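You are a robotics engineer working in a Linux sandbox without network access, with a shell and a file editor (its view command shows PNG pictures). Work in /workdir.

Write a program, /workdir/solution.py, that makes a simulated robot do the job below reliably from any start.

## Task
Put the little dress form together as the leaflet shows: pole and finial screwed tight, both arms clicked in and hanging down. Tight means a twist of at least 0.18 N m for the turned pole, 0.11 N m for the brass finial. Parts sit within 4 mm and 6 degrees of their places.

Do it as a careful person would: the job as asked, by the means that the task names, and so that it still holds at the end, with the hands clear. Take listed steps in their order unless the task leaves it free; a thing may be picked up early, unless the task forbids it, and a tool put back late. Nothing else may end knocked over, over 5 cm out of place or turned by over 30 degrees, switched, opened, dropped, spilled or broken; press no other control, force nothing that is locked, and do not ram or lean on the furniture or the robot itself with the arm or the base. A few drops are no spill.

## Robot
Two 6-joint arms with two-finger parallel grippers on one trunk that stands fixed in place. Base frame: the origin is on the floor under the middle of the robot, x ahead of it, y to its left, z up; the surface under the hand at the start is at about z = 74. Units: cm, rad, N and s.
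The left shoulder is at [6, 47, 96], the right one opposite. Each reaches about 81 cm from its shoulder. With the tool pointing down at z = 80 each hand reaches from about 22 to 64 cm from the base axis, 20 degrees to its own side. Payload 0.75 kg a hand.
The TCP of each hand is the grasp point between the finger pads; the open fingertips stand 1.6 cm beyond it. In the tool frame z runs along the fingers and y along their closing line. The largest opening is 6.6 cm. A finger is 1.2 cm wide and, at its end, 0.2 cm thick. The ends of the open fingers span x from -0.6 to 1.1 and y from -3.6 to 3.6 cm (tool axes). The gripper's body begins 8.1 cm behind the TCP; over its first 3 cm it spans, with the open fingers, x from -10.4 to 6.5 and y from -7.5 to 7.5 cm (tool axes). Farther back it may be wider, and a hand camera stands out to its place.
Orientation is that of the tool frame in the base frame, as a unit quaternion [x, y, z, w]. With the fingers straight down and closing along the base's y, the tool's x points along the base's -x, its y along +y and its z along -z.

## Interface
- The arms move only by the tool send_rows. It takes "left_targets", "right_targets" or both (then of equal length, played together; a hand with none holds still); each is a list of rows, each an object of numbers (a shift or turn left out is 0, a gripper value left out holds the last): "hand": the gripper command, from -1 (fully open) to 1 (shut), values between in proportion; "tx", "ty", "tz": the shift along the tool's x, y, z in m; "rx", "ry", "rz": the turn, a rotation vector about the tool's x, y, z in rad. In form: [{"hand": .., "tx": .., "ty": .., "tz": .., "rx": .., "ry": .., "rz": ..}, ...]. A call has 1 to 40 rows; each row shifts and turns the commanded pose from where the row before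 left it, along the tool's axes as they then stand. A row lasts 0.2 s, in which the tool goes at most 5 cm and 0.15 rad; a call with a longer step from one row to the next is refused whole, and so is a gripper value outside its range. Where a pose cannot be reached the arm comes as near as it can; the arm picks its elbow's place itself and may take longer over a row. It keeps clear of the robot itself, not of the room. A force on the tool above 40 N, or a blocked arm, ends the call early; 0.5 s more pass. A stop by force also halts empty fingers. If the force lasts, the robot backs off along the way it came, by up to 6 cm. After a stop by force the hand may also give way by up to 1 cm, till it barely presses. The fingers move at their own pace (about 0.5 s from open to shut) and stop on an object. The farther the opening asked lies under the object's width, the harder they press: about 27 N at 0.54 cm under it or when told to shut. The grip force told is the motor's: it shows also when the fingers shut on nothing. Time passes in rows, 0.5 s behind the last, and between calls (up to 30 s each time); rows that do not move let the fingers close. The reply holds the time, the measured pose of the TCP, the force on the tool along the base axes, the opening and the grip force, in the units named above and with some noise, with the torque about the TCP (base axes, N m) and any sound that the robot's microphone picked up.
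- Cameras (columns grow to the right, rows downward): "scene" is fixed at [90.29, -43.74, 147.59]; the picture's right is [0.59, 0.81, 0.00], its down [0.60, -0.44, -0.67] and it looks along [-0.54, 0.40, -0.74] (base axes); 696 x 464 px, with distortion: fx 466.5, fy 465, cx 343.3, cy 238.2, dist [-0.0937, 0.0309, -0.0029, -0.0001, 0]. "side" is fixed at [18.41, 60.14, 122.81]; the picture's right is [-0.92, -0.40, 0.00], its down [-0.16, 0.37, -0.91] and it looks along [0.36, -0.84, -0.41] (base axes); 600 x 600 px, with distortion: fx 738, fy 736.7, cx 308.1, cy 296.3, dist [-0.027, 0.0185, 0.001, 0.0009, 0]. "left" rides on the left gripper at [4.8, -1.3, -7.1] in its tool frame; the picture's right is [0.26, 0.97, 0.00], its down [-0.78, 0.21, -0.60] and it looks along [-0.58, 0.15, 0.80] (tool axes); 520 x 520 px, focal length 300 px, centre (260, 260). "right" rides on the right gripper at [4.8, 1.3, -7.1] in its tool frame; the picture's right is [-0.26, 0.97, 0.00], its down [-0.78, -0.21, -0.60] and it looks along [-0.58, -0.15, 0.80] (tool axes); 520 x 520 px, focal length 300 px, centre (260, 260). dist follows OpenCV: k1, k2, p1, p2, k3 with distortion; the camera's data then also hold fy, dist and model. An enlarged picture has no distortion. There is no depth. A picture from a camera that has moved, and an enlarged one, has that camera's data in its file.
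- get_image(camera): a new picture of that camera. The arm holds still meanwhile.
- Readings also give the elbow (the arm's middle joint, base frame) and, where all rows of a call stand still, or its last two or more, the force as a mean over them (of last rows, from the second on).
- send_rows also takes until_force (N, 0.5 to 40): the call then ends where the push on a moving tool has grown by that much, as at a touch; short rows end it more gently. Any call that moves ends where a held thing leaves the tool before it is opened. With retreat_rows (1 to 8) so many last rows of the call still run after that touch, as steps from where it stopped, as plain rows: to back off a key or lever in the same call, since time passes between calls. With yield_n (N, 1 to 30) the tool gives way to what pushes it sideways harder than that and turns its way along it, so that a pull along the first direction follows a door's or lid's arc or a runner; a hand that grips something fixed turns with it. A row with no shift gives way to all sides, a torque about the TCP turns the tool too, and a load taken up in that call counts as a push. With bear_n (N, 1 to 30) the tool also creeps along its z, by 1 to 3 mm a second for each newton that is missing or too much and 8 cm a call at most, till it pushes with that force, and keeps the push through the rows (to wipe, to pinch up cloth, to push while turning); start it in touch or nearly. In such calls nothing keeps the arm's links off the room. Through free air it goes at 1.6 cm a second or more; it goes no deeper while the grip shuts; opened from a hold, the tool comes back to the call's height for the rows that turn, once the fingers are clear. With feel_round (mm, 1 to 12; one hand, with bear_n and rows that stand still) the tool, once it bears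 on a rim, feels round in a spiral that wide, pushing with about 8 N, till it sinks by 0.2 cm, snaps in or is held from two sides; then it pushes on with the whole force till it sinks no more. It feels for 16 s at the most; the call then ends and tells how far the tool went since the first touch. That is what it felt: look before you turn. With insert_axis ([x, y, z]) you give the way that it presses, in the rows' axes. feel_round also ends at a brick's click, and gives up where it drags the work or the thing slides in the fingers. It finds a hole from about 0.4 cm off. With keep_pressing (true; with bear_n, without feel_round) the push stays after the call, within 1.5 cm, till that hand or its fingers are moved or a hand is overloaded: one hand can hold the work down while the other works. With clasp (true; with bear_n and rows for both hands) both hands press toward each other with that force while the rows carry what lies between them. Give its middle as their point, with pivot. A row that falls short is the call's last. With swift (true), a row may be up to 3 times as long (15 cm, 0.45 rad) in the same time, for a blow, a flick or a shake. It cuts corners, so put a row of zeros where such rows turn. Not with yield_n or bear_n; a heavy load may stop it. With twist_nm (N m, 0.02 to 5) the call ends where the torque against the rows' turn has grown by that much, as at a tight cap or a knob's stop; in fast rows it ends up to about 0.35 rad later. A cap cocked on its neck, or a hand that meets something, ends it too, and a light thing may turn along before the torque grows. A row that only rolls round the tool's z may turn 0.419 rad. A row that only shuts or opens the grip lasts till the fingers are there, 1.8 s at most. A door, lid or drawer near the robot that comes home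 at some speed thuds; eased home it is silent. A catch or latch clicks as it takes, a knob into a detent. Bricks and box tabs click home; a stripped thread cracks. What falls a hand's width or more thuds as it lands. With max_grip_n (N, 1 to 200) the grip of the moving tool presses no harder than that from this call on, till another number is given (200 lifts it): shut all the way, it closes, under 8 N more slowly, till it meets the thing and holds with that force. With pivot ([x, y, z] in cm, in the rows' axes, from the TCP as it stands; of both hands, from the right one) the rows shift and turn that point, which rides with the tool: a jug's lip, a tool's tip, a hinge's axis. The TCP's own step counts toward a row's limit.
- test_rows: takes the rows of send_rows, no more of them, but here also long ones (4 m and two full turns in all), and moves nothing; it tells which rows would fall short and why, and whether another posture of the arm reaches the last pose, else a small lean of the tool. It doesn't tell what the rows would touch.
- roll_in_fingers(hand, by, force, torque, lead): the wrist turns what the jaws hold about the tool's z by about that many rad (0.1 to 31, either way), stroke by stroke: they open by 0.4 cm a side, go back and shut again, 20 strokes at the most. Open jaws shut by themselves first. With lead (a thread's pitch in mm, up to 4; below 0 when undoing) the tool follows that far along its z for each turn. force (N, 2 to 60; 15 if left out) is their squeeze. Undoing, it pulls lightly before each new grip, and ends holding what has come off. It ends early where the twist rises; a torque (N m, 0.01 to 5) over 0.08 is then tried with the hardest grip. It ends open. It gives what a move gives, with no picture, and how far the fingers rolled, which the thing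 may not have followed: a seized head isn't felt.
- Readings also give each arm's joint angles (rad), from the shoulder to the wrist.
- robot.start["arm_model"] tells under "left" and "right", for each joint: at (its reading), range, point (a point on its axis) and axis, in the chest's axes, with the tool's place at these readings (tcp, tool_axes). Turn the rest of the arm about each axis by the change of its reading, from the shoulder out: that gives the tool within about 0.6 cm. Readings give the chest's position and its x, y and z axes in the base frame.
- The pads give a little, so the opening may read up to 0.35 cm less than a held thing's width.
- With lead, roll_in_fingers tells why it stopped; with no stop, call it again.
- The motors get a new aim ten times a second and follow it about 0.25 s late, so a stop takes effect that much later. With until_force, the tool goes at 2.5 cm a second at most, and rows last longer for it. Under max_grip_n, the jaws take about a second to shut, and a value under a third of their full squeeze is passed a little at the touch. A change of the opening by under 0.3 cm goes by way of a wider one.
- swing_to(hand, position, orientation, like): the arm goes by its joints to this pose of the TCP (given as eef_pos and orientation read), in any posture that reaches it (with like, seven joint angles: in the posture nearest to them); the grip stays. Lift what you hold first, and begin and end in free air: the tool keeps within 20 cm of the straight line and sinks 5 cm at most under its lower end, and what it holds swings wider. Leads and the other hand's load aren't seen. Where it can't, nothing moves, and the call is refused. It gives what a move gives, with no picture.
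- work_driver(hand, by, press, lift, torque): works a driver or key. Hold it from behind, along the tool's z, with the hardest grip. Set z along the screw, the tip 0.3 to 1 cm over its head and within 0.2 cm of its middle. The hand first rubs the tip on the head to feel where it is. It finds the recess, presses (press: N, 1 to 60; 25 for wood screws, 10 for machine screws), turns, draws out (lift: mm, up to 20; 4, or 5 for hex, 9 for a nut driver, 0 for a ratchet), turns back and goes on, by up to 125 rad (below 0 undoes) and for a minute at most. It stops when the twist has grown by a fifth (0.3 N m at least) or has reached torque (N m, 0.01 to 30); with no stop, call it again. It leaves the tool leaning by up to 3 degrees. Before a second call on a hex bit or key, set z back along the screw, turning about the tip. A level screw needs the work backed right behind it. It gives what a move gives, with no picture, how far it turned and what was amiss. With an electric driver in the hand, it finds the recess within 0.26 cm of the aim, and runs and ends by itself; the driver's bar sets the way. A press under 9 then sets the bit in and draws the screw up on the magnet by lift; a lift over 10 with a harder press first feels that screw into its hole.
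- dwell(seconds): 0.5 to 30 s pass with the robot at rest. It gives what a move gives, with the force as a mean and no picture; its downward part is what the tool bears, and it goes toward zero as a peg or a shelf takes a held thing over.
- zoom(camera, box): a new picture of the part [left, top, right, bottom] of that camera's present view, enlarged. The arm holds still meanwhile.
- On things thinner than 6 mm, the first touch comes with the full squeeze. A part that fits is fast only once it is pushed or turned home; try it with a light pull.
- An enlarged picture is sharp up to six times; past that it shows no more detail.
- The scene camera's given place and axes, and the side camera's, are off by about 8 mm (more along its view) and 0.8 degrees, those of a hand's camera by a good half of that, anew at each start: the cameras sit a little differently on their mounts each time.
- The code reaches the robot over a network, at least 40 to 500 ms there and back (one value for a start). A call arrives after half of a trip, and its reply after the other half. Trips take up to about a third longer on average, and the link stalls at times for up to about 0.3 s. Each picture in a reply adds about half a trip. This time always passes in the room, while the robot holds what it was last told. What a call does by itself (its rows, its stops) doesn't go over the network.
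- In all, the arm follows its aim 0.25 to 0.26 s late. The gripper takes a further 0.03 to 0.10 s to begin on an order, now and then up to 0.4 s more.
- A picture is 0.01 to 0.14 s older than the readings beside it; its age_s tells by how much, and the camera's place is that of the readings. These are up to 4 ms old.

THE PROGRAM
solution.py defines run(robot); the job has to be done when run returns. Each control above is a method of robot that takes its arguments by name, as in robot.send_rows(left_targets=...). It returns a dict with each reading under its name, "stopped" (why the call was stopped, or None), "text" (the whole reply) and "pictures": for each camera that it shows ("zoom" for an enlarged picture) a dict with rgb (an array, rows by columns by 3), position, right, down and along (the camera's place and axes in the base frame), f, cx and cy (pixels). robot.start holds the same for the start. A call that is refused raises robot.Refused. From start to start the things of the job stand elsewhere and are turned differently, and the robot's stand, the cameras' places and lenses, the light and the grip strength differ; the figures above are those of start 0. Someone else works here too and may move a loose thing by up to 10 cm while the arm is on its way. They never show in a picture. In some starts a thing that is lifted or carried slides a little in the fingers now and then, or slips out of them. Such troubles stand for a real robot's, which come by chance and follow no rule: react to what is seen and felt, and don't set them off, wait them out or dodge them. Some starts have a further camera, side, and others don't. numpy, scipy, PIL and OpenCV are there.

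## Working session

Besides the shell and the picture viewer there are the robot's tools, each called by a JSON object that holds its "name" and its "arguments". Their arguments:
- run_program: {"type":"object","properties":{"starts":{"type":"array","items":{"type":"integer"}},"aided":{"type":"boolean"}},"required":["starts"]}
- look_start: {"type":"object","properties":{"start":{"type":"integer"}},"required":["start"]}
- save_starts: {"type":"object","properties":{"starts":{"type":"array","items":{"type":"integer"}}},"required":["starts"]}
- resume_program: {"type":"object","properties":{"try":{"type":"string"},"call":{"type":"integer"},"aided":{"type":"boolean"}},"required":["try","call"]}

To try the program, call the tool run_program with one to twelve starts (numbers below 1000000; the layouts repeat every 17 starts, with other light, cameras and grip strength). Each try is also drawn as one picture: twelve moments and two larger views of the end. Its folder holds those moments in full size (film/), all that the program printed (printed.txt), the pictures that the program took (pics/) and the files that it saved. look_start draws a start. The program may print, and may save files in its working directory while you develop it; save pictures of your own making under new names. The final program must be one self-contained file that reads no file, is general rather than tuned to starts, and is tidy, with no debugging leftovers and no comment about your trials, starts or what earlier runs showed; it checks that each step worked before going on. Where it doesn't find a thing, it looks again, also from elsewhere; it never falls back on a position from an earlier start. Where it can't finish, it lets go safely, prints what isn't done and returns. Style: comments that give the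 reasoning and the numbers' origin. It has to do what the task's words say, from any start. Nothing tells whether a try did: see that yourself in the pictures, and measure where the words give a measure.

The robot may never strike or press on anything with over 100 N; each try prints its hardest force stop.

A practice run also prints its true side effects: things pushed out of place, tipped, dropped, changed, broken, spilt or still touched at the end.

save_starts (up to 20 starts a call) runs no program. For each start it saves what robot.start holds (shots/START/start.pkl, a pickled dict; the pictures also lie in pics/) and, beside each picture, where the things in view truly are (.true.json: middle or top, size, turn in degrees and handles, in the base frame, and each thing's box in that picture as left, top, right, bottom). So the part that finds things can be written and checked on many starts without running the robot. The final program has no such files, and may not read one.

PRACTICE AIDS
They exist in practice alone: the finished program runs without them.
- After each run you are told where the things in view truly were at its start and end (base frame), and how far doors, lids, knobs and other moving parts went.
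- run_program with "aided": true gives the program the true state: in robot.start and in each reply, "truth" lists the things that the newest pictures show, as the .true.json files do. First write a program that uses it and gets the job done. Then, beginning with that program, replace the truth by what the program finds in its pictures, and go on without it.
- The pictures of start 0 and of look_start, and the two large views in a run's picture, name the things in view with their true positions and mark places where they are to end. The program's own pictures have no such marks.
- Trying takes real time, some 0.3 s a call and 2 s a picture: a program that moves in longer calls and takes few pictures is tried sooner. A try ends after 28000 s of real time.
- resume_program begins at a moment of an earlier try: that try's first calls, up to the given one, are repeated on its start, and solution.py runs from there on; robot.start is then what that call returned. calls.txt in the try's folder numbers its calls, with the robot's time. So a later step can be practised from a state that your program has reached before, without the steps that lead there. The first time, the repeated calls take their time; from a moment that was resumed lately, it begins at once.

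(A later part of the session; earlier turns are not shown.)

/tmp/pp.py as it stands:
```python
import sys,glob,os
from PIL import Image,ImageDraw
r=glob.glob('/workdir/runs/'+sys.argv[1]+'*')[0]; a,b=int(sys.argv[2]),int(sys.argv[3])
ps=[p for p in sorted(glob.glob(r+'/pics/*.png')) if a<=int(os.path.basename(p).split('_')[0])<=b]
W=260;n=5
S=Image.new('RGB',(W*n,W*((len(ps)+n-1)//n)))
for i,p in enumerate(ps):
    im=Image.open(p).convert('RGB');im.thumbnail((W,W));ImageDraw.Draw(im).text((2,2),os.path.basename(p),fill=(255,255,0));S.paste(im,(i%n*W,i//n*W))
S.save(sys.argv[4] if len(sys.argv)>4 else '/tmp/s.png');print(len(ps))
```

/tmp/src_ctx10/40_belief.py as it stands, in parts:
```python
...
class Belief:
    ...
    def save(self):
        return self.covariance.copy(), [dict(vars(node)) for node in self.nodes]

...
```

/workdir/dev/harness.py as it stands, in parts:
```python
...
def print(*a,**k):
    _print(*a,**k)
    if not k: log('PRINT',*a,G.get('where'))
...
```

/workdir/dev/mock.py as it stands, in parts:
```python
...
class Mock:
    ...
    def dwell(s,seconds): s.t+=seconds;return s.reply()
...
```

View /workdir/runs/052_start812345/film.png

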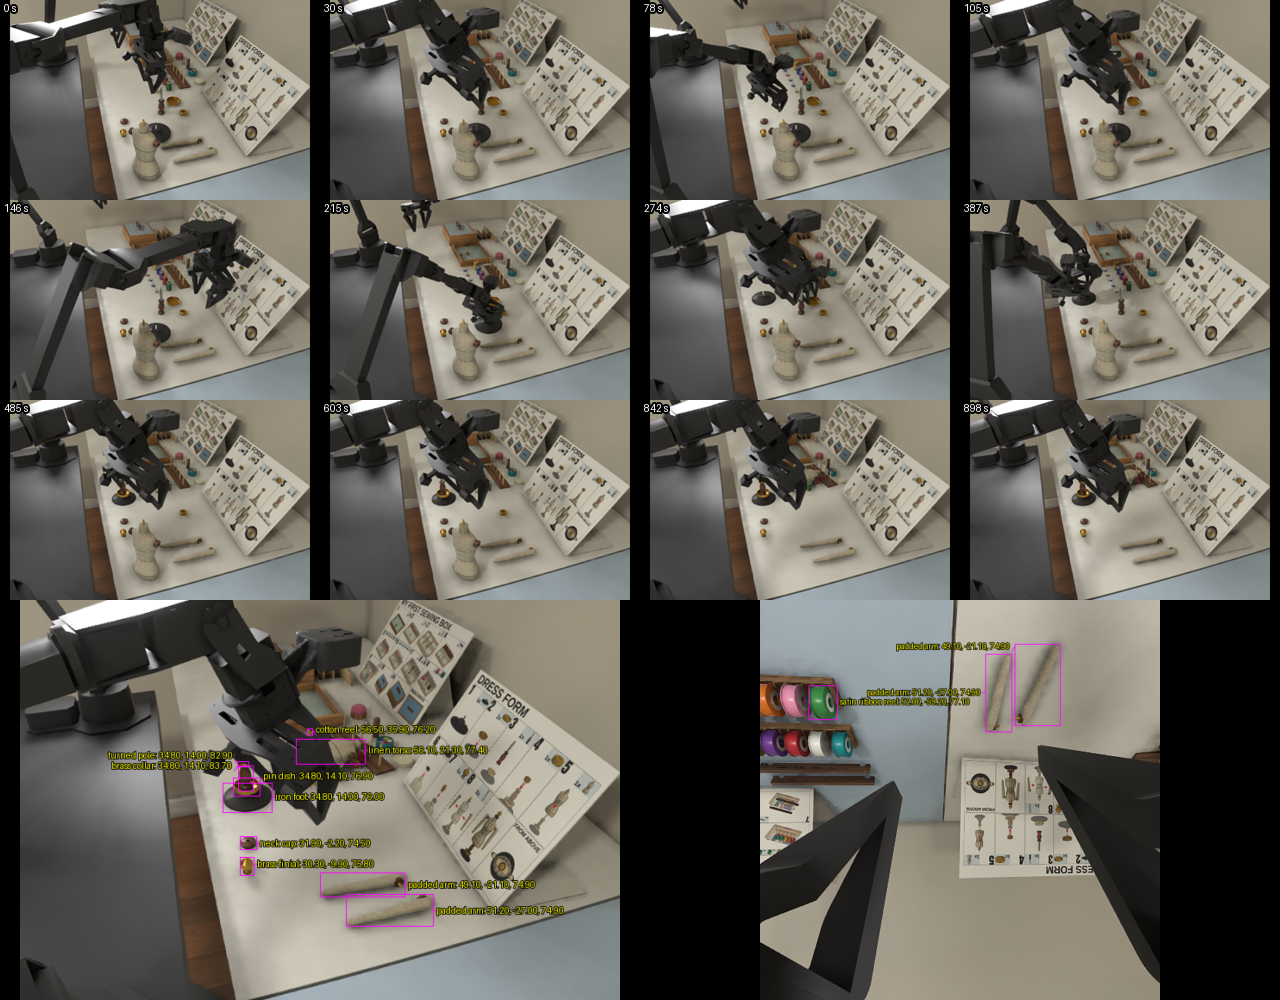

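```bash
cd /workdir; python3 /tmp/pp.py 052_start812345 427 466
```

```text
14
```

View /tmp/s.png

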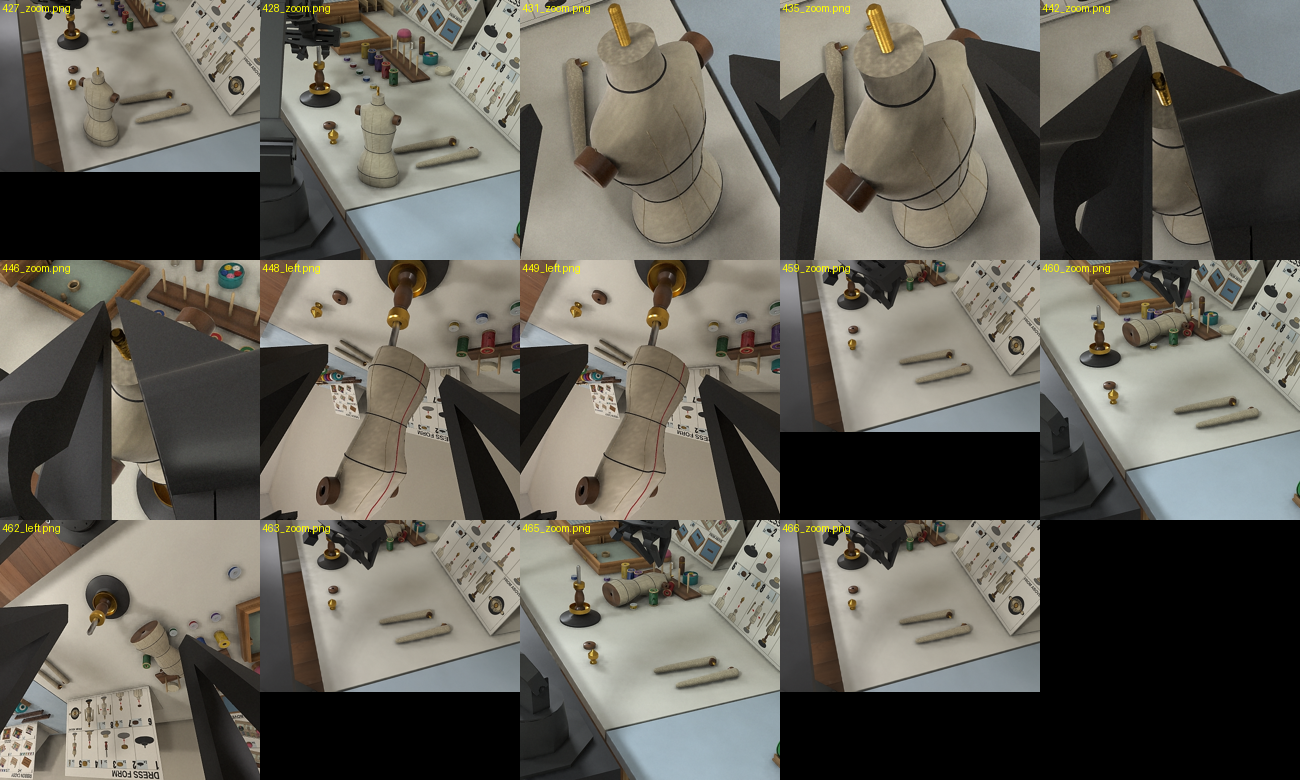

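```bash
cd /workdir; cat src/84_carrying.py
```

```text
# ---------------------------------------------------------------------------------------------
# Making room, and shifting parts to where the hand that needs them reaches well
# ---------------------------------------------------------------------------------------------
HANDY = 2.6  # a move that costs more is worth a stop on the way
OFF_TABLE, OFF_SHOULDER = 3, 3.5  # how far off its place a carried part arrives
MEETINGS = np.array([[40.0, 0, 98], [36, -10, 98], [36, 10, 98]])  # both hands reach there, lying level


class Carrier(Surveyor):
    def resting(self, part, spot, yaw):
        """The part's pose when it lies as laid out, with its middle over spot. A padded arm gets
        its peg level on the nearer side."""
        rest = part.rests()[0]
        upward = -part.local[2, :3] if isinstance(part.parent, Linkage) else part.pose[2, :3]
        if part in self.arms and upward[1] < 0:
            rest = part.spun(rest, np.pi)
        return frame(spot, about(2, yaw)) @ rest

    def fitter_of(self, part):
        return self.helper if part in self.arms else self.worker

    def free_places(self, part, carrier, count=8):
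        """(cost, pose) pairs on the bare table, clear of the work, within the carrier's reach and
        as near as may be to where the part's fitter works best, 44 cm from its shoulder."""
        spots, yaws = grid(*BENCH, 2), YAWS[::2 if part in self.arms else 24]
        outlines = np.array([carry(self.resting(part, np.zeros(3), yaw), part.points[::7]) for yaw in yaws])
        outlines = spots[:, None, None] + outlines
        space = self.room.space(outlines, [part]).min(2)
        near, far = (np.linalg.norm((spots - hand.shoulder)[:, :2], axis=1)[:, None]
                     for hand in (self.fitter_of(part), carrier))
        cost = 0.05 * np.abs(near - 44) + 0.1 * np.maximum(far - 56, 0) + 3 / (space + 0.01)
        # The gripper's bracket sweeps 12.5 cm round the pole, at the height of the torso's chest.
        from_work = np.linalg.norm((outlines - self.place)[..., :2], axis=3).min(2)
        cost[np.minimum(space, from_work - (11 if part is self.torso else 6.5)) < 2] = np.inf
        places, taken = [], []
        for i in np.argsort(cost.min(1)):
            if cost[i].min() < np.inf and len(taken) < count and all(np.linalg.norm(spots[i] - t) > 4 for t in taken):
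                taken.append(spots[i])
                turns = zip(cost[i], yaws) if part in self.arms else ((cost[i, 0], yaw) for yaw in YAWS)
                places += [(c, self.resting(part, spots[i], yaw)) for c, yaw in turns if c < np.inf]
        return places

    def shift(self, part, move):
        self.take(part, move)
        self.put_down(move.hand, [(0, move.goal)])

    def stops(self, part, peg_up=False):
        """Each hand's cheapest moves that set the part down on a free place."""
        grasps = self.grasps(part)
        if part in self.arms:
            # With the peg toward the palm, no hand could lay it level.
            grasps = [grasp for hold in ARM_HOLDS for grasp in self.grasps(part, hold=hold)
                      if peg_up or unit(grasp.local[:2, 2])[0] > -0.8]
        for hand in self.hands:
            places = self.free_places(part, hand)
            if peg_up:
                # The next grip leans away from the peg, and a hand reaches best with its fingers outward.
                places = [(cost, twin) for cost, pose in places for twin in part.twins(pose) if part.wrong_way_up(twin)
                          and twin[:3, 0] @ level(heading(twin[:3, 3] - hand.shoulder)) > -0.1]
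            for _ in range(3):
                move = self.choose(part, grasps, places, OFF_TABLE, [hand])
                if move is None:
                    break
                yield move
                places = [(cost, pose) for cost, pose in places
                          if np.linalg.norm(carry(pose, part.middle) - carry(move.goal, part.middle)) > 3]

    def cheapest_stop(self, part):
        return min(self.stops(part), key=lambda move: move.cost, default=None)

    def set_aside(self, part):
        move = self.cheapest_stop(part)
        if move is None:
            raise Trouble(f"there is no place for the {part.name}")
        self.shift(part, move)

    def roll_level(self, arm):
        """Lay a padded arm level that has its peg up. If no hand can lean the right way where it
        lies, it first goes, still peg up, to where one can."""
        if self.cheapest_stop(arm) is None:
            stop = self.best_stop(arm, lambda: self.cheapest_stop(arm), peg_up=True)
            if stop is None:
                return
            self.shift(arm, stop)
        if arm.wrong_way_up(arm.pose):
            self.set_aside(arm)

    def put_back(self, hand):
        """Set the held part down on a free place or where it was, with the grip that it has.
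        If there is no way to either, it is lowered where it is, provided that the table is bare there."""
        part = hand.held
        if part is self.foot and part.pose[2, 3] < TABLE_Z + 2:
            return self.stand(hand, self.resting(part, np.r_[part.pose[:2, 3], TABLE_Z], heading(part.pose[:3, 0])))
        places = self.free_places(part, hand) + [(2, hand.taken_from)] * (hand.taken_from is not None)
        try:
            self.put_down(hand, places)
        except NoWay:
            if self.room.space(part.corners, [part]).min() == 0:
                raise
            self.stand(hand, shifted(part.pose, UP * (TABLE_Z - carry(part.pose, part.points)[:, 2].min())))

    def turn_over(self, part):
        """A flat part that lies upside down goes from hand to hand, and the second takes it from its underside."""
        here, moves = part.local, []
        part.local = self.resting(part, self.place, 0)
        seconds = self.grasps(part, (0,))
        part.local = here
        for giver, taker in (self.hands, self.hands[::-1]):
            goals = []
            for spot, swing, pitch, roll in itertools.product(MEETINGS, (-0.4, 0, 0.4), (1.0, 1.5), YAWS[::3]):
                tool = frame(spot, tool_axes(heading(giver.shoulder - taker.shoulder) + swing, pitch, roll))
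                rated = self.rate(taker, [tool, tool @ frame((0, 0, -6))], OPEN, [], [part])
                if rated:
                    goals += [(rated[0], tool @ inverse(grasp.local)) for grasp in seconds[:2]]
            moves.append(self.choose(part, [g for g in self.grasps(part) if g.cost < 0.7], goals, 0, [giver]))
        move = min(filter(None, moves), key=lambda move: move.cost, default=None)
        if move is None:
            raise Trouble(f"no hand can turn the {part.name} over")
        giver, taker, options = move.hand, self.room.other(move.hand), []
        self.take(part, move)
        self.go(giver, move.leaving)
        for grasp in seconds:
            tool = part.pose @ grasp.local
            rated = self.rate(taker, [tool @ frame((0, 0, -back)) for back in (0, 3, 6)], grasp.gap, [], [part])
            if rated:
                apart = self.room.clearance(taker, rated[1], grasp.gap, [], [part], enough=1).min()
                options += [(rated[0] - 3 * apart, grasp, rated[1])] * bool(apart > -0.2)
        if not options:
            raise Trouble(f"the {taker.side} hand does not get at the {part.name}")
        _, grasp, postures = min(options, key=lambda option: option[0])
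        self.close_on(taker, part, grasp, postures)
        self.attach(taker, part, grasp)
        giver.held = giver.taken_from = None
        self.release(giver, part)
        self.sight.look(giver.camera, part)
        self.put_back(taker)

    def best_stop(self, part, chooser, least=np.inf, peg_up=False):
        """The stop on the way, if any, after which the chooser's move costs less than `least`."""
        best, here = None, part.local
        for stop in self.stops(part, peg_up):
            part.local = stop.goal
            onward = chooser()
            part.local = here
            if onward is not None and onward.cost + 0.3 * max(stop.cost - HANDY, 0) < least:
                best, least = stop, onward.cost + 0.3 * max(stop.cost - HANDY, 0)
        return best

    def arrange(self, part, chooser, needed=True):
        """The move that chooser finds, after a stop on the way where that makes it much easier.
        If there is none and it is needed, the neighbour that is to blame is set aside."""
        self.glance()
        if part.wrong_way_up(part.pose):
            (self.roll_level if part in self.arms else self.turn_over)(part)
        direct = chooser()
        if direct is None or direct.cost > HANDY:
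            stop = self.best_stop(part, chooser, np.inf if direct is None else direct.cost - 0.5)
            if stop is not None:
                self.take(part, stop)
                try:
                    self.put_down(stop.hand, [(0, stop.goal)])
                except NoWay:  # it has come to lie in the fingers a little otherwise than planned
                    self.put_back(stop.hand)
                direct = chooser()
        if direct is not None or not needed:
            return direct
        neighbours = [p for p in self.parts if p.known and p.parent is None and p not in (part, self.foot)]
        for other in sorted(neighbours, key=lambda p: np.linalg.norm(p.centre - part.centre) - p.size)[:3]:
            other.known = False
            to_blame = chooser() or self.best_stop(part, chooser)
            other.known = True
            if to_blame:
                self.set_aside(other)
                direct = self.arrange(part, chooser, False)
                if direct is not None:
                    return direct
        raise Trouble(f"no hand can bring the {part.name} to its place")

    def plan_work(self):
        """Choose where to build. The finial ends up 34 cm high, and a hand gets straight down onto
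        it only 41 to 47 cm from its shoulder; the other hand reaches there from up to 73 cm.
        Each part that has to be shifted, being in the way or too far from its hand, costs about 1."""
        spots, options = grid(*BENCH, 1), []
        spots = spots[self.room.space(spots, self.parts) > 6]
        for hand, other in (self.hands, self.hands[::-1]):
            near, far = (np.linalg.norm((spots - h.shoulder)[:, :2], axis=1) for h in (hand, other))
            relays = sum(np.linalg.norm((p.centre - (other if p in self.arms else hand).shoulder)[:2]) > 62
                         for p in self.parts)
            for spot, a, b in zip(spots, near, far):
                if 41 < a < 47 and b < 73:
                    gaps = {p: np.linalg.norm((carry(p.pose, p.points) - spot)[:, :2], axis=1).min()
                            - (13 if p is self.torso else 7.5) for p in self.parts if p is not self.foot}
                    in_way = [p for p in gaps if gaps[p] < 0]
                    cost = 0.15 * abs(a - 44) + 0.08 * abs(b - 68) + sum(1 + p.heavy for p in in_way) \
                        + 0.7 * relays + 0.1 * sum(max(3 - abs(gap), 0) for gap in gaps.values())
                    options.append((cost, hand, spot, in_way))
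        if not options:
            raise Trouble("there is no place to build the form")
        _, self.worker, self.place, in_way = min(options, key=lambda option: option[0])
        self.helper = self.room.other(self.worker)
        return in_way

    def shoulders(self):
        """A padded arm's seat for each way in which the torso can be turned."""
        return [frame(self.torso.pose[:3, 3], about(2, yaw)) @ self.socket(1).seat for yaw in YAWS]

    def fetch_arm(self, arm):
        """The helper's move that takes a padded arm to the shoulder of the torso, turned to suit.
        The hand leans away from the peg, which keeps the fingers off the torso. Its camera is toward
        the arm's upper end."""
        grasps = [g for g in self.grasps(arm, (-100, -90, -80)) if g.local[0, 2] > 0]
        goals = [(0, seat) for seat in self.shoulders()]
        return self.choose(arm, grasps, goals, OFF_SHOULDER, [self.helper], True, self.stack())

    def as_if_built(self, action):
        """The action's result with the form standing in its place."""
        saved = self.belief.save()
        self.foot.put(None, frame(self.place), np.zeros(6))
        for part, mate in self.mates.items():
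            part.put(mate.base, mate.base.pose @ mate.seat, np.zeros(6))
        result = action()
        self.belief.restore(saved)
        return result

    def lay_arms_ready(self):
        """Once the torso is on, it is in the way of shifting the padded arms."""
        for arm in sorted(self.arms, key=lambda a: np.linalg.norm(a.centre - self.helper.shoulder)):
            self.arrange(arm, lambda: self.as_if_built(lambda: self.fetch_arm(arm)), False)

    def set_foot(self):
        for part in self.plan_work():
            self.set_aside(part)
        self.lay_arms_ready()
        if np.linalg.norm((self.foot.pose[:3, 3] - self.place)[:2]) > 1.5:
            goals = [(0, frame(self.place, about(2, yaw))) for yaw in YAWS]
            self.shift(self.foot, self.arrange(self.foot, lambda: self.choose(
                self.foot, self.grasps(self.foot), goals, OFF_TABLE, self.hands)))
```

```bash
cd /workdir; cat > solution.py <<'E'
from PIL import Image
def show(tag, r):
    print(tag, {k: r[k] for k in r if k.startswith("right_") and ("gap" in k or "force" in k or "pos" in k)}, r.get("stopped"))
    print("   ", r["text"][-200:].replace("\n", " | "))
def run(robot):
    show("start", robot.start)
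    for i in range(3):
        show("dwell", robot.dwell(seconds=0.5))
    show("img", robot.get_image(camera="right"))
    show("img", robot.get_image(camera="left"))
    show("img", robot.get_image(camera="side"))
    show("dwell", robot.dwell(seconds=3))
    show("img", robot.get_image(camera="left"))
E
cat src/80_skills.py | sed -n 1,400p | grep -n "def \|holding_gap" | head -60; grep -n "holding_gap" src/*.py
```

```text
21:    def __init__(self, local, width, cost, play=2.2):
34:def stacked(base, seat, top, loose=0.0):
39:def awkwardness(q):
44:def unlike(failed, moves):
50:    def __init__(self, robot):
65:    def socket(self, side):
69:    def stack(self):
72:    def grasps(self, part, pitches=range(-180, 180, 10), hold=None):
101:    def stand_off(pose, part, tool):
106:    def rate(self, hand, tools, gap, load, but):
123:    def run_up(self, hand, part, tool):
137:    def rate_arrival(self, hand, part, local, gap, goal, approach, fine, but):
152:    def deliveries(self, hand, goals, approach, fine=False, but=()):
165:    def bring(self, hand, moves):
177:    def choose(self, part, grasps, goals, approach, hands, fine=False, but=()):
181:        def at_least(hand, tool):
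213:    def park(self, hand):
219:    def go(self, hand, postures, gap=None):
234:    def tight_way(self, hand, posture, gap=None):
241:    def close_on(self, hand, part, grasp, postures):
271:    def take(self, part, move):
294:    def attach(self, hand, part, grasp):
304:        hand.held, hand.holding_gap = part, hand.gap
306:    def tool_for(self, hand, pose):
310:    def let_go(self, hand, parent, pose, sd, opening=1.2):
318:    def release(self, hand, part):
322:    def back_off(self, hand, part):
331:    def put_down(self, hand, places):
345:    def stand(self, hand, pose):
src/50_hand.py:95:        self.taken_from, self.holding_gap = None, 0.0
src/80_skills.py:304:        hand.held, hand.holding_gap = part, hand.gap
src/95_job.py:73:        if part is not None and hand.gap < hand.holding_gap / 2:
```

{"name": "resume_program", "arguments": {"try": "052_start812345", "call": 403}}

```text
start 812345: the program ran to its end; ended at 769 s after 8 calls; force stops 0; side effects: df torso is still touched; picture: runs/053_start812345/film.png
truly, at the start (base frame, cm): iron foot middle [42.3, -12.1, 76.0], turned -92.0 degrees; pin dish middle [54.9, 4.5, 74.7], turned 68.0 degrees; brass collar middle [56.3, -4.2, 74.7], turned 36.0 degrees; linen torso middle [33.9, -28.5, 84.9], turned 128.0 degrees; neck cap middle [31.9, -2.2, 74.5], turned -25.0 degrees; padded arm middle [51.2, -27.0, 74.9], turned -5.0 degrees; padded arm middle [49.1, -21.1, 74.9], turned -180.0 degrees; turned pole middle [47.8, -0.9, 80.3], turned -90.0 degrees; brass finial middle [30.3, -9.9, 75.8], turned -157.0 degrees; full bobbin middle [50.5, 14.7, 74.6], turned -90.0 degrees; full bobbin middle [50.5, 20.0, 74.6], turned -90.0 degrees; cotton reel middle [56.5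, 14.7, 76.2], turned -90.0 degrees; cotton reel middle [56.5, 20.0, 76.2], turned -90.0 degrees; full bobbin middle [50.5, 25.3, 74.6], turned -90.0 degrees; cotton reel middle [56.5, 25.3, 76.2], turned -90.0 degrees; full bobbin middle [50.5, 30.6, 74.6], turned -90.0 degrees
truly, at the end (base frame, cm): iron foot middle [34.8, 14.0, 76.0], turned -92.0 degrees; pin dish middle [34.8, 14.1, 76.9], turned -27.0 degrees; brass collar middle [34.8, 14.1, 83.7], turned 37.0 degrees; linen torso middle [35.9, 14.4, 100.4], turned 179.0 degrees; neck cap middle [31.9, -2.2, 74.5], turned -25.0 degrees; padded arm middle [51.2, -27.0, 74.9], turned -5.0 degrees; padded arm middle [49.1, -21.1, 74.9], turned -180.0 degrees; turned pole middle [34.8, 14.0, 82.9], turned -116.0 degrees; brass finial middle [30.3, -9.9, 75.8], turned -157.0 degrees; full bobbin middle [50.5, 20.0, 74.6], turned -90.0 degrees; full bobbin middle [50.5, 25.3, 74.6], turned -90.0 degrees; full bobbin middle [50.5, 14.7, 74.6], turned -90.0 degrees; full bobbin middle [50.5, 30.6, 74.6], turned -90.0 degrees; full bobbin middle [50.5, 35.9, 74.6], turned -90.0 degrees; cotton reel middle [56.5, 20.0, 76.2], turned -90.0 degrees; cotton reel middle [56.5, 25.3, 76.2], turned -90.0 degrees
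start {'right_eef_pos': [35.95, 12.74, 110.95], 'right_wrist_force': [0.3, 1.9, 5.2], 'right_finger_gap': 0.42, 'right_grasp_force': 21.1} None
    taken
dwell {'right_eef_pos': [35.95, 12.73, 110.95], 'right_wrist_force': [-0.9, 1.6, 6.3], 'right_mean force': [0.46, 1.7, 5.58], 'right_finger_gap': 0.42, 'right_grasp_force': 20.7} None
    angles: [1.251, 0.525, 0.0, 1.075, -0.967, 0.63, -2.039] | right_elbow: [12.3, -27.79, 119.02] | chest position: [-0.02, -0.0, 96.01] | chest axes: [[1.0, 0.0, 0.0001], [0.0, 1.0, 0.0], [-0.0001, 0.0, 1.0]]
dwell {'right_eef_pos': [35.96, 12.72, 110.95], 'right_wrist_force': [0.8, 1.3, 6.2], 'right_mean force': [0.47, 1.77, 5.24], 'right_finger_gap': 0.42, 'right_grasp_force': 20.9} None
    angles: [1.251, 0.525, 0.0, 1.075, -0.967, 0.63, -2.039] | right_elbow: [12.3, -27.79, 119.02] | chest position: [-0.02, -0.0, 96.01] | chest axes: [[1.0, 0.0, 0.0001], [0.0, 1.0, 0.0], [-0.0001, 0.0, 1.0]]
dwell {'right_eef_pos': [35.96, 12.71, 110.95], 'right_wrist_force': [0.2, 2.0, 5.8], 'right_mean force': [0.6, 1.02, 5.37], 'right_finger_gap': 0.42, 'right_grasp_force': 21.4} None
    angles: [1.251, 0.525, 0.0, 1.075, -0.967, 0.63, -2.039] | right_elbow: [12.3, -27.79, 119.02] | chest position: [-0.02, -0.0, 96.01] | chest axes: [[1.0, 0.0, 0.0001], [0.0, 1.0, 0.0], [-0.0001, 0.0, 1.0]]
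img {} None
    taken
img {} None
    taken
img {} None
    taken
dwell {'right_eef_pos': [35.97, 12.69, 110.94], 'right_wrist_force': [1.4, 0.7, 4.8], 'right_mean force': [0.35, 1.17, 5.19], 'right_finger_gap': 0.42, 'right_grasp_force': 20.7} None
     angles: [1.251, 0.524, 0.0, 1.077, -0.967, 0.63, -2.04] | right_elbow: [12.3, -27.79, 119.02] | chest position: [-0.02, -0.0, 96.01] | chest axes: [[1.0, 0.0, 0.0001], [0.0, 1.0, 0.0], [-0.0001, 0.0, 1.0]]
img {} None
    taken
```

```bash
cd /workdir; sed -n 1,20p src/80_skills.py; sed -n 72,100p src/80_skills.py; sed -n 241,372p src/80_skills.py; sed -n 1,125p src/85_fitting.py
```

```text
# ---------------------------------------------------------------------------------------------
# Handling: picking parts up and putting them down
# ---------------------------------------------------------------------------------------------
# Where each part is held: height on its axis, width there, and how far beyond the TCP.
HOLDS = {"iron foot": (3.2, 0.58, 0.8), "pin dish": (0.85, 5.57, 1.0), "turned pole": (4.2, 2.55, 1.1),
         "brass collar": (0.75, 3.0, 1.0), "linen torso": (19.3, 2.7, 1.0), "neck cap": (0.7, 3.06, 1.0),
         "brass finial": (1.9, 2.4, 0.5), "padded arm": (-3.0, 1.75, 0.9)}
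# To be shifted only, a padded arm is held at its balance point, or lower if that is out of reach.
ARM_HOLDS = [(-6, 1.6, 0.9), (-9, 1.4, 0.9), (-12, 1.25, 0.9)]
# Pinched from straight above it would be held on two edges, and soon tip to either side. A hand
# that leans settles which: the sides at 30 degrees. Leaning more, the lower finger meets the table.
ARM_LEAN = 0.35
# A torso that has fallen is held at its waist, which just goes between the open fingers.
WAIST = (8.2, 6.1, 1.1)
YAWS = np.arange(24) * 15 * DEG


class Grasp:
    """The tool's pose in a part's frame, the part's width there, and the opening to come with."""

    def grasps(self, part, pitches=range(-180, 180, 10), hold=None):
        """Ways to hold a part across its axis, the fingers pitched against it by so many degrees.
        What lies is pinched from above, or with the hand leaning to a side."""
        upward, azimuths = (part.pose @ part.solids[0].pose)[2, :3], YAWS
        leans, play = ((ARM_LEAN, -ARM_LEAN), 1.1) if part in self.arms else ((0, 0.3, -0.3), 2.2)
        if abs(upward[2]) < 0.7:
            if part is self.torso:
                hold, pitches, leans = WAIST, [p for p in pitches if 50 <= abs(p) <= 120], (*leans, 0.55, -0.55)
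            azimuths = heading(upward) + np.add.outer([0, np.pi], leans).ravel()
        height, width, beyond = hold or HOLDS[part.name]
        ground = TABLE_Z + (self.mates[self.dish].seat[2, 3] if part is self.foot else 0)
        grasps = []
        for pitch, azimuth in itertools.product(pitches, azimuths):
            R = tool_axes(azimuth, pitch * DEG)
            tool = part.pose @ part.solids[0].pose @ frame(UP * height - R[:, 2] * beyond, R)
            if tool[2, 2] < 0.05:
                # The fingertips stay off the ground, the lower one of a leaning hand only just.
                aslant = abs(tool[2, 1]) * (width + play) / 2
                too_low = ground + max(0.22, 0.05 + aslant) - carry(tool, FINGERS[1].corners)[:, 2].min()
                local = inverse(part.pose) @ shifted(tool, UP * max(too_low, 0))
                if min(block.distance(carry(inverse(local), part.points)).min() for block in PALM) > 0.2:
                    lean = angle_between(tool[:3, 2], -UP)
                    cost = 0.3 * lean if part is self.torso else 1.2 * lean + 1.5 * aslant
                    if part in self.arms:
                        cost = 1.2 * abs(abs(pitch) - 90) * DEG + 0.2 * max(-6 - height, 0)
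                    grasps.append(Grasp(local, width, cost, play))
        return grasps

    @staticmethod
    def close_on(self, hand, part, grasp, postures):
        """Approach, look again, and close the fingers."""
        self.go(hand, postures, OPEN)
        loose = part.parent is None
        if loose:
            part.loosen_spin(0.04 if part in self.arms else 0.2)
        for back in (1.8, 0):
            closely = loose and back
            seen = self.sight.look_closely(hand.camera, part) if closely else self.sight.look(hand.camera, part)[0]
            if loose and seen is False:
                part.lose()
            if not part.known or back and not seen:
                if not back:
                    self.back_off(hand, part)
                raise Trouble(f"the {part.name} is not where it was")
            tool = part.pose @ grasp.local
            if np.linalg.norm(twist_between(tool, hand.linkage.tool(postures[0]))[3:]) > 15 * DEG:
                raise Trouble(f"the {part.name} has turned")
            if back:
                hand.settle(tool @ frame((0, 0, -self.stand_off(part.pose, part, tool))), 0.3, 1)
                hand.grip(grasp.gap)
                hand.glide(tool @ frame((0, 0, -back)))
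        for back in (1.2, 0.6, 0.25, 0, 0, 0):
            left = hand.feed(tool @ frame((0, 0, -back)), gain=0.7)
            if not back and np.linalg.norm(left) < 0.15:
                break
        hand.grip(0)
        if not -0.5 < hand.gap - grasp.width < 0.3:
            raise Trouble(f"the fingers closed to {hand.gap:.1f} cm on the {part.name}")

    def take(self, part, move):
        """Pick the part up. It then rides on the hand."""
        hand, grasp = move.hand, move.grasp
        self.close_on(hand, part, grasp, move.taking)
        hand.taken_from = part.pose
        self.attach(hand, part, grasp)
        start, end = hand.linkage.tool(np.array(move.taking[:2]))[:, :3, 3]
        lifted = shifted(hand.pose, end - start)
        if np.linalg.norm(end[:2] - start[:2]) > 1:
            hand.glide(shifted(lifted, -UP * 2.2), 0.5)
        hand.glide(lifted)
        hand.settle(lifted, 0.6, 2)
        if hand.pose[2, 3] < lifted[2, 3] - 1.5:
            hand.strength = min(hand.strength, strain(hand.joints)) - 0.5
            raise Trouble(f"the {hand.side} arm does not get the {part.name} up")
        # The pads are 1.3 cm wide at their ends; what has slid by half of that may soon fall.
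        held_at = carry(grasp.local, (0, 0, 1))
        before = carry(part.local, held_at)
        self.sight.look(hand.camera, part)
        if np.linalg.norm(carry(part.local, held_at) - before) > 0.6:
            self.stand(hand, frame(np.r_[part.pose[:2, 3], hand.taken_from[2, 3]], hand.taken_from[:3, :3]))
            raise Trouble(f"the {part.name} has slid in the fingers")

    def attach(self, hand, part, grasp):
        """The jaws centre the part between them and set it parallel to their faces."""
        doubt = self.sight.doubt(part, hand.linkage)
        in_tool = inverse(hand.pose) @ part.pose
        axis = (in_tool @ part.solids[0].pose)[:3, 2]
        in_tool[:3, :3] = turn_between(axis, unit(axis * [1, 0, 1])) @ in_tool[:3, :3]
        in_tool[1, 3] -= carry(in_tool, grasp.local[:3, 3] + grasp.local[:3, 2])[1]
        part.put(hand.linkage, hand.pose @ in_tool, [doubt + 0.08, 0.08, doubt + 0.08, 0.02, 0.03, 0.02])
        part.lay_against(hand.pose[:3, 1])
        part.loosen_spin(0.08 if part in self.arms else 0.25)  # closing fingers can roll it
        hand.held, hand.holding_gap = part, hand.gap

    def tool_for(self, hand, pose):
        """Where the tool has to be for the part that it holds to be at pose."""
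        return pose @ inverse(hand.held.local)

    def let_go(self, hand, parent, pose, sd, opening=1.2):
        """Open the fingers a little and back off along them."""
        part = hand.held
        hand.grip(hand.gap + opening)
        part.put(parent, pose, sd)
        hand.held = hand.way_out = hand.taken_from = None
        self.back_off(hand, part)

    def release(self, hand, part):
        hand.grip(hand.gap + 1.6)
        self.back_off(hand, part)

    def back_off(self, hand, part):
        back = self.stand_off(part.pose, part, hand.pose)
        for share in (1, 0.7, 0.4):
            try:
                path = hand.line(hand.pose @ frame((0, 0, -back * share)), 1.5)
            except Trouble:
                continue
            return hand.follow(path)

    def put_down(self, hand, places):
        """Set the held part down on the best of the places, (cost, pose) pairs."""
        part = hand.held
        if part in self.arms:
            # Let go a little before its side lies flat, it does not come down on the lower finger.
            leans = [np.angle(complex(*-pose[2, :2]) / complex(*part.local[2, :2])) for _, pose in places]
            places = [(cost + 5 * (0.42 - most), part.spun(pose, lean - np.clip(lean, -most, most)))
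                      for (cost, pose), lean in zip(places, leans) for most in (0.42, ARM_LEAN)]
        move = self.bring(hand, self.deliveries(hand, places, OFF_TABLE))
        self.sight.look(hand.camera, part)
        for height in (2, 1.4, 0.9):
            hand.feed(self.tool_for(hand, shifted(move.goal, UP * height)), gain=0.7)
        self.stand(hand, move.goal)

    def stand(self, hand, pose):
        """Lower the held part till the table takes it, and let go."""
        part = hand.held
        hand.push(self.tool_for(hand, shifted(pose, UP * -2)), 8 if part is self.foot else 3.5)
        standing = frame(np.r_[part.pose[:2, 3], pose[2, 3]], pose[:3, :3])
        hand.relax()
        rolls = part in self.arms
        self.let_go(hand, None, standing, [0.3 + 0.3 * rolls] * 2 + [0.01, 0.001, 0.001, 0.06], 1.1 if rolls else 2.2)
        part.upset |= rolls
        part.lay_against(UP)
        part.loosen_spin(0.5 if rolls else 0.15)
        self.sight.look(hand.camera, part)
        part.lay_against(UP)
# ---------------------------------------------------------------------------------------------
# Fitting: bringing a held part onto its stud or into its hole
# ---------------------------------------------------------------------------------------------
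class Fitter(Carrier):
    def offer(self, hand, mate, out):
        """The tool's pose that holds its part `out` cm off the seat; a round part keeps its turn."""
        part, seat = hand.held, mate.base.pose @ shifted(mate.seat, mate.out * out)
        if part not in self.arms:
            seat = frame(seat[:3, 3], turn_between(part.pose[:3, 2], seat[:3, 2]) @ part.pose[:3, :3])
        return self.tool_for(hand, seat)

    def standing_out(self, part, mate):
        """How far the part is off its seat: along the way in, and aside."""
        off = (inverse(mate.base.pose) @ part.pose)[:3, 3] - mate.seat[:3, 3]
        return off @ mate.out, np.linalg.norm(np.cross(off, mate.out))

    def seated(self, part, mate, within=0.3):
        """The task allows 4 mm and 6 degrees; a quarter of that is kept for the error of the look."""
        return self.standing_out(part, mate)[0] < within and \
            angle_between(part.pose[:3, 2], mate.base.pose[:3, 2]) < 4.5 * DEG

    def watch(self, hand, mate):
        """Bring the other hand's camera up, looking as nearly along the line on which the fingers
        close as they allow: a held part can swivel about that line."""
        self.sight.look(hand.camera, hand.held, mate.base)
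        observer, mouth = self.room.other(hand), carry(mate.base.pose, mate.mouth)
        side = hand.pose[:3, 1] * np.sign(hand.pose[:3, 1] @ (observer.shoulder - mouth))
        return self.sight.aim(observer, mouth + np.outer([-0.5, 0, 0.5], UP), 20,
                              from_about(heading(side), 20 * DEG), but=[mate.base, hand.held], part=hand.held)

    @staticmethod
    def round_joint(part, mate):
        """Points that a picture of the joint should take in."""
        mouth = carry(mate.base.pose, mate.mouth)
        return np.vstack([part.corners, mouth + (2.5 + 0.3 * part.size) * np.vstack([np.eye(3), -np.eye(3)])])

    def look_at_mate(self, camera, part, mate):
        """True if the part shows and its base does not belie it. A held part may have slid or
        swivelled between the pads since the last look, but not across them."""
        if isinstance(part.parent, Linkage):
            self.belief.loosen(part.slot, [0.15, 0.02, 0.15, 0.01, 0.03, 0.01])
        for _ in range(2):
            # A touch shifts the foot, and sways the torso on its rod.
            self.belief.loosen(self.foot.slot, [0.04, 0.04, 0, 0, 0, 0])
            if mate.base is self.torso:
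                self.belief.loosen(self.torso.slot, [0.02, 0.02, 0.02, 0.004, 0.004, 0])
            part_seen, base_seen = self.sight.look(camera, part, mate.base, points=self.round_joint(part, mate))
            if part_seen and base_seen is not False:
                return True
        return False

    def insert(self, hand, mate):
        """Peck: come down lightly, and if the part lands beside the mouth, lift it and look again.
        Pressing on would swivel it in the fingers. The watching camera is least sure of the
        distance, so the hand's own looks across that, and later pecks aim beyond and short."""
        part, camera = hand.held, self.room.other(hand).camera
        for beyond in (0, 0, 0.2, -0.2, 0.35, -0.35):
            hand.glide(self.offer(hand, mate, mate.entry + 1.6))
            hand.way_out = hand.pose
            hand.feed(self.offer(hand, mate, mate.entry + 1.2), gain=0.8)
            if not self.look_at_mate(camera, part, mate):
                raise Trouble(f"the {part.name} is not seen over the {mate.base.name}")
            self.sight.look(hand.camera, part, mate.base, points=self.round_joint(part, mate))
            aside = beyond * level(heading(part.centre - camera.pose[:3, 3]))
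            for out in (0.9, 0.65, 0.4):
                hand.feed(shifted(self.offer(hand, mate, mate.entry + out), aside))
            hand.push(shifted(self.offer(hand, mate, mate.entry - 0.8), aside), 3.5, 0.25, 0.3)
            # A thread holds as soon as it is on, so there the arm's readings have to do if the look fails.
            seen = self.look_at_mate(camera, part, mate) or mate.loose > 0
            if seen and self.standing_out(part, mate)[0] < max(mate.entry - 0.35, (mate.entry + mate.loose) / 2):
                return
        raise Trouble(f"the {part.name} does not go onto the {mate.base.name}")

    def mount(self, part):
        """Set a round part onto its stud. One that has stuck there is drawn off and set on anew."""
        mate = self.mates[part]
        approach = mate.entry + 2

        def goals():
            return [(0, mate.base.pose @ mate.seat @ frame(R=about(2, yaw))) for yaw in YAWS]

        def chooser():
            return self.choose(part, self.grasps(part), goals(), approach, self.hands, True)

        move = self.arrange(part, chooser) if part.parent is None else chooser()
        if move is None:
            raise Trouble(f"no hand gets at the {part.name}")
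        hand, camera, moves = move.hand, self.room.other(move.hand).camera, []
        if part.parent is None:
            self.take(part, move)
            moves = self.deliveries(hand, goals(), approach, True)
            moves = unlike(self.bring(hand, moves), moves)
        else:
            self.close_on(hand, part, move.grasp, move.taking)
            self.attach(hand, part, move.grasp)
            hand.way_out = self.offer(hand, mate, mate.entry + 1.6)
        while not self.watch(hand, mate):
            if not moves:
                raise Trouble(f"no camera gets a view of the {mate.base.name}")
            moves = unlike(self.bring(hand, moves), moves)
        if mate.base is self.torso:
            self.belief.loosen(self.torso.slot, [0.1] * 3 + [0.003] * 3)
        if not self.look_at_mate(camera, part, mate):
            raise Trouble(f"the {part.name} is not seen over the {mate.base.name}")
        self.insert(hand, mate)
        for force in (4.5, 7, 9):
            hand.push(self.offer(hand, mate, -1.0), force, 0.4)
            self.look_at_mate(camera, part, mate)
            out = self.standing_out(part, mate)[0] - mate.loose
            if out < 0.3:
                break
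        if out > max(mate.entry / 2, 0.3):
            raise Trouble(f"the {part.name} sticks on the {mate.base.name}")
        seat = mate.base.pose @ shifted(mate.seat, mate.out * mate.loose)
        seat[:3, :3] = turn_between(part.pose[:3, 2], seat[:3, 2]) @ part.pose[:3, :3]
        hand.relax()
        self.let_go(hand, mate.base, seat, [0.04, 0.04, 0.1 + abs(out), 0.01, 0.01, 0.05])
        self.confirm(self.room.other(hand), part, mate, mate.loose + 0.3)

    def view_mate(self, hand, part, mate, swing=0.0):
        """Bring a free hand's camera up for a look at the joint from that hand's side.
        If there is no such view, the other arm gives way unless it holds something."""
        seat, other = (mate.base.pose @ mate.seat)[:3, 3], self.room.other(hand)
        dislike = from_about(heading(hand.shoulder - seat) + swing, 20 * DEG)
        aim = functools.partial(self.sight.aim, hand, seat + UP, 20, dislike, but=[part, mate.base], part=part)
```

```bash
cd /workdir; ls runs/053_start812345/pics; python3 - <<'E'
from PIL import Image
import glob
ps=['runs/052_start812345/pics/442_zoom.png','runs/052_start812345/pics/446_zoom.png']+sorted(glob.glob('runs/053_start812345/pics/*side.png'))[-1:]+sorted(glob.glob('runs/053_start812345/pics/*right.png'))[-1:]
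S=Image.new('RGB',(1400,350))
for i,p in enumerate(ps):
    im=Image.open(p).convert('RGB'); im.thumbnail((350,350)); S.paste(im,(i*350,0))
S.save('/tmp/s.png')
E
```

```text
450_left.json
450_left.png
454_right.json
454_right.png
455_left.json
455_left.png
456_side.json
456_side.png
458_left.json
458_left.png
```

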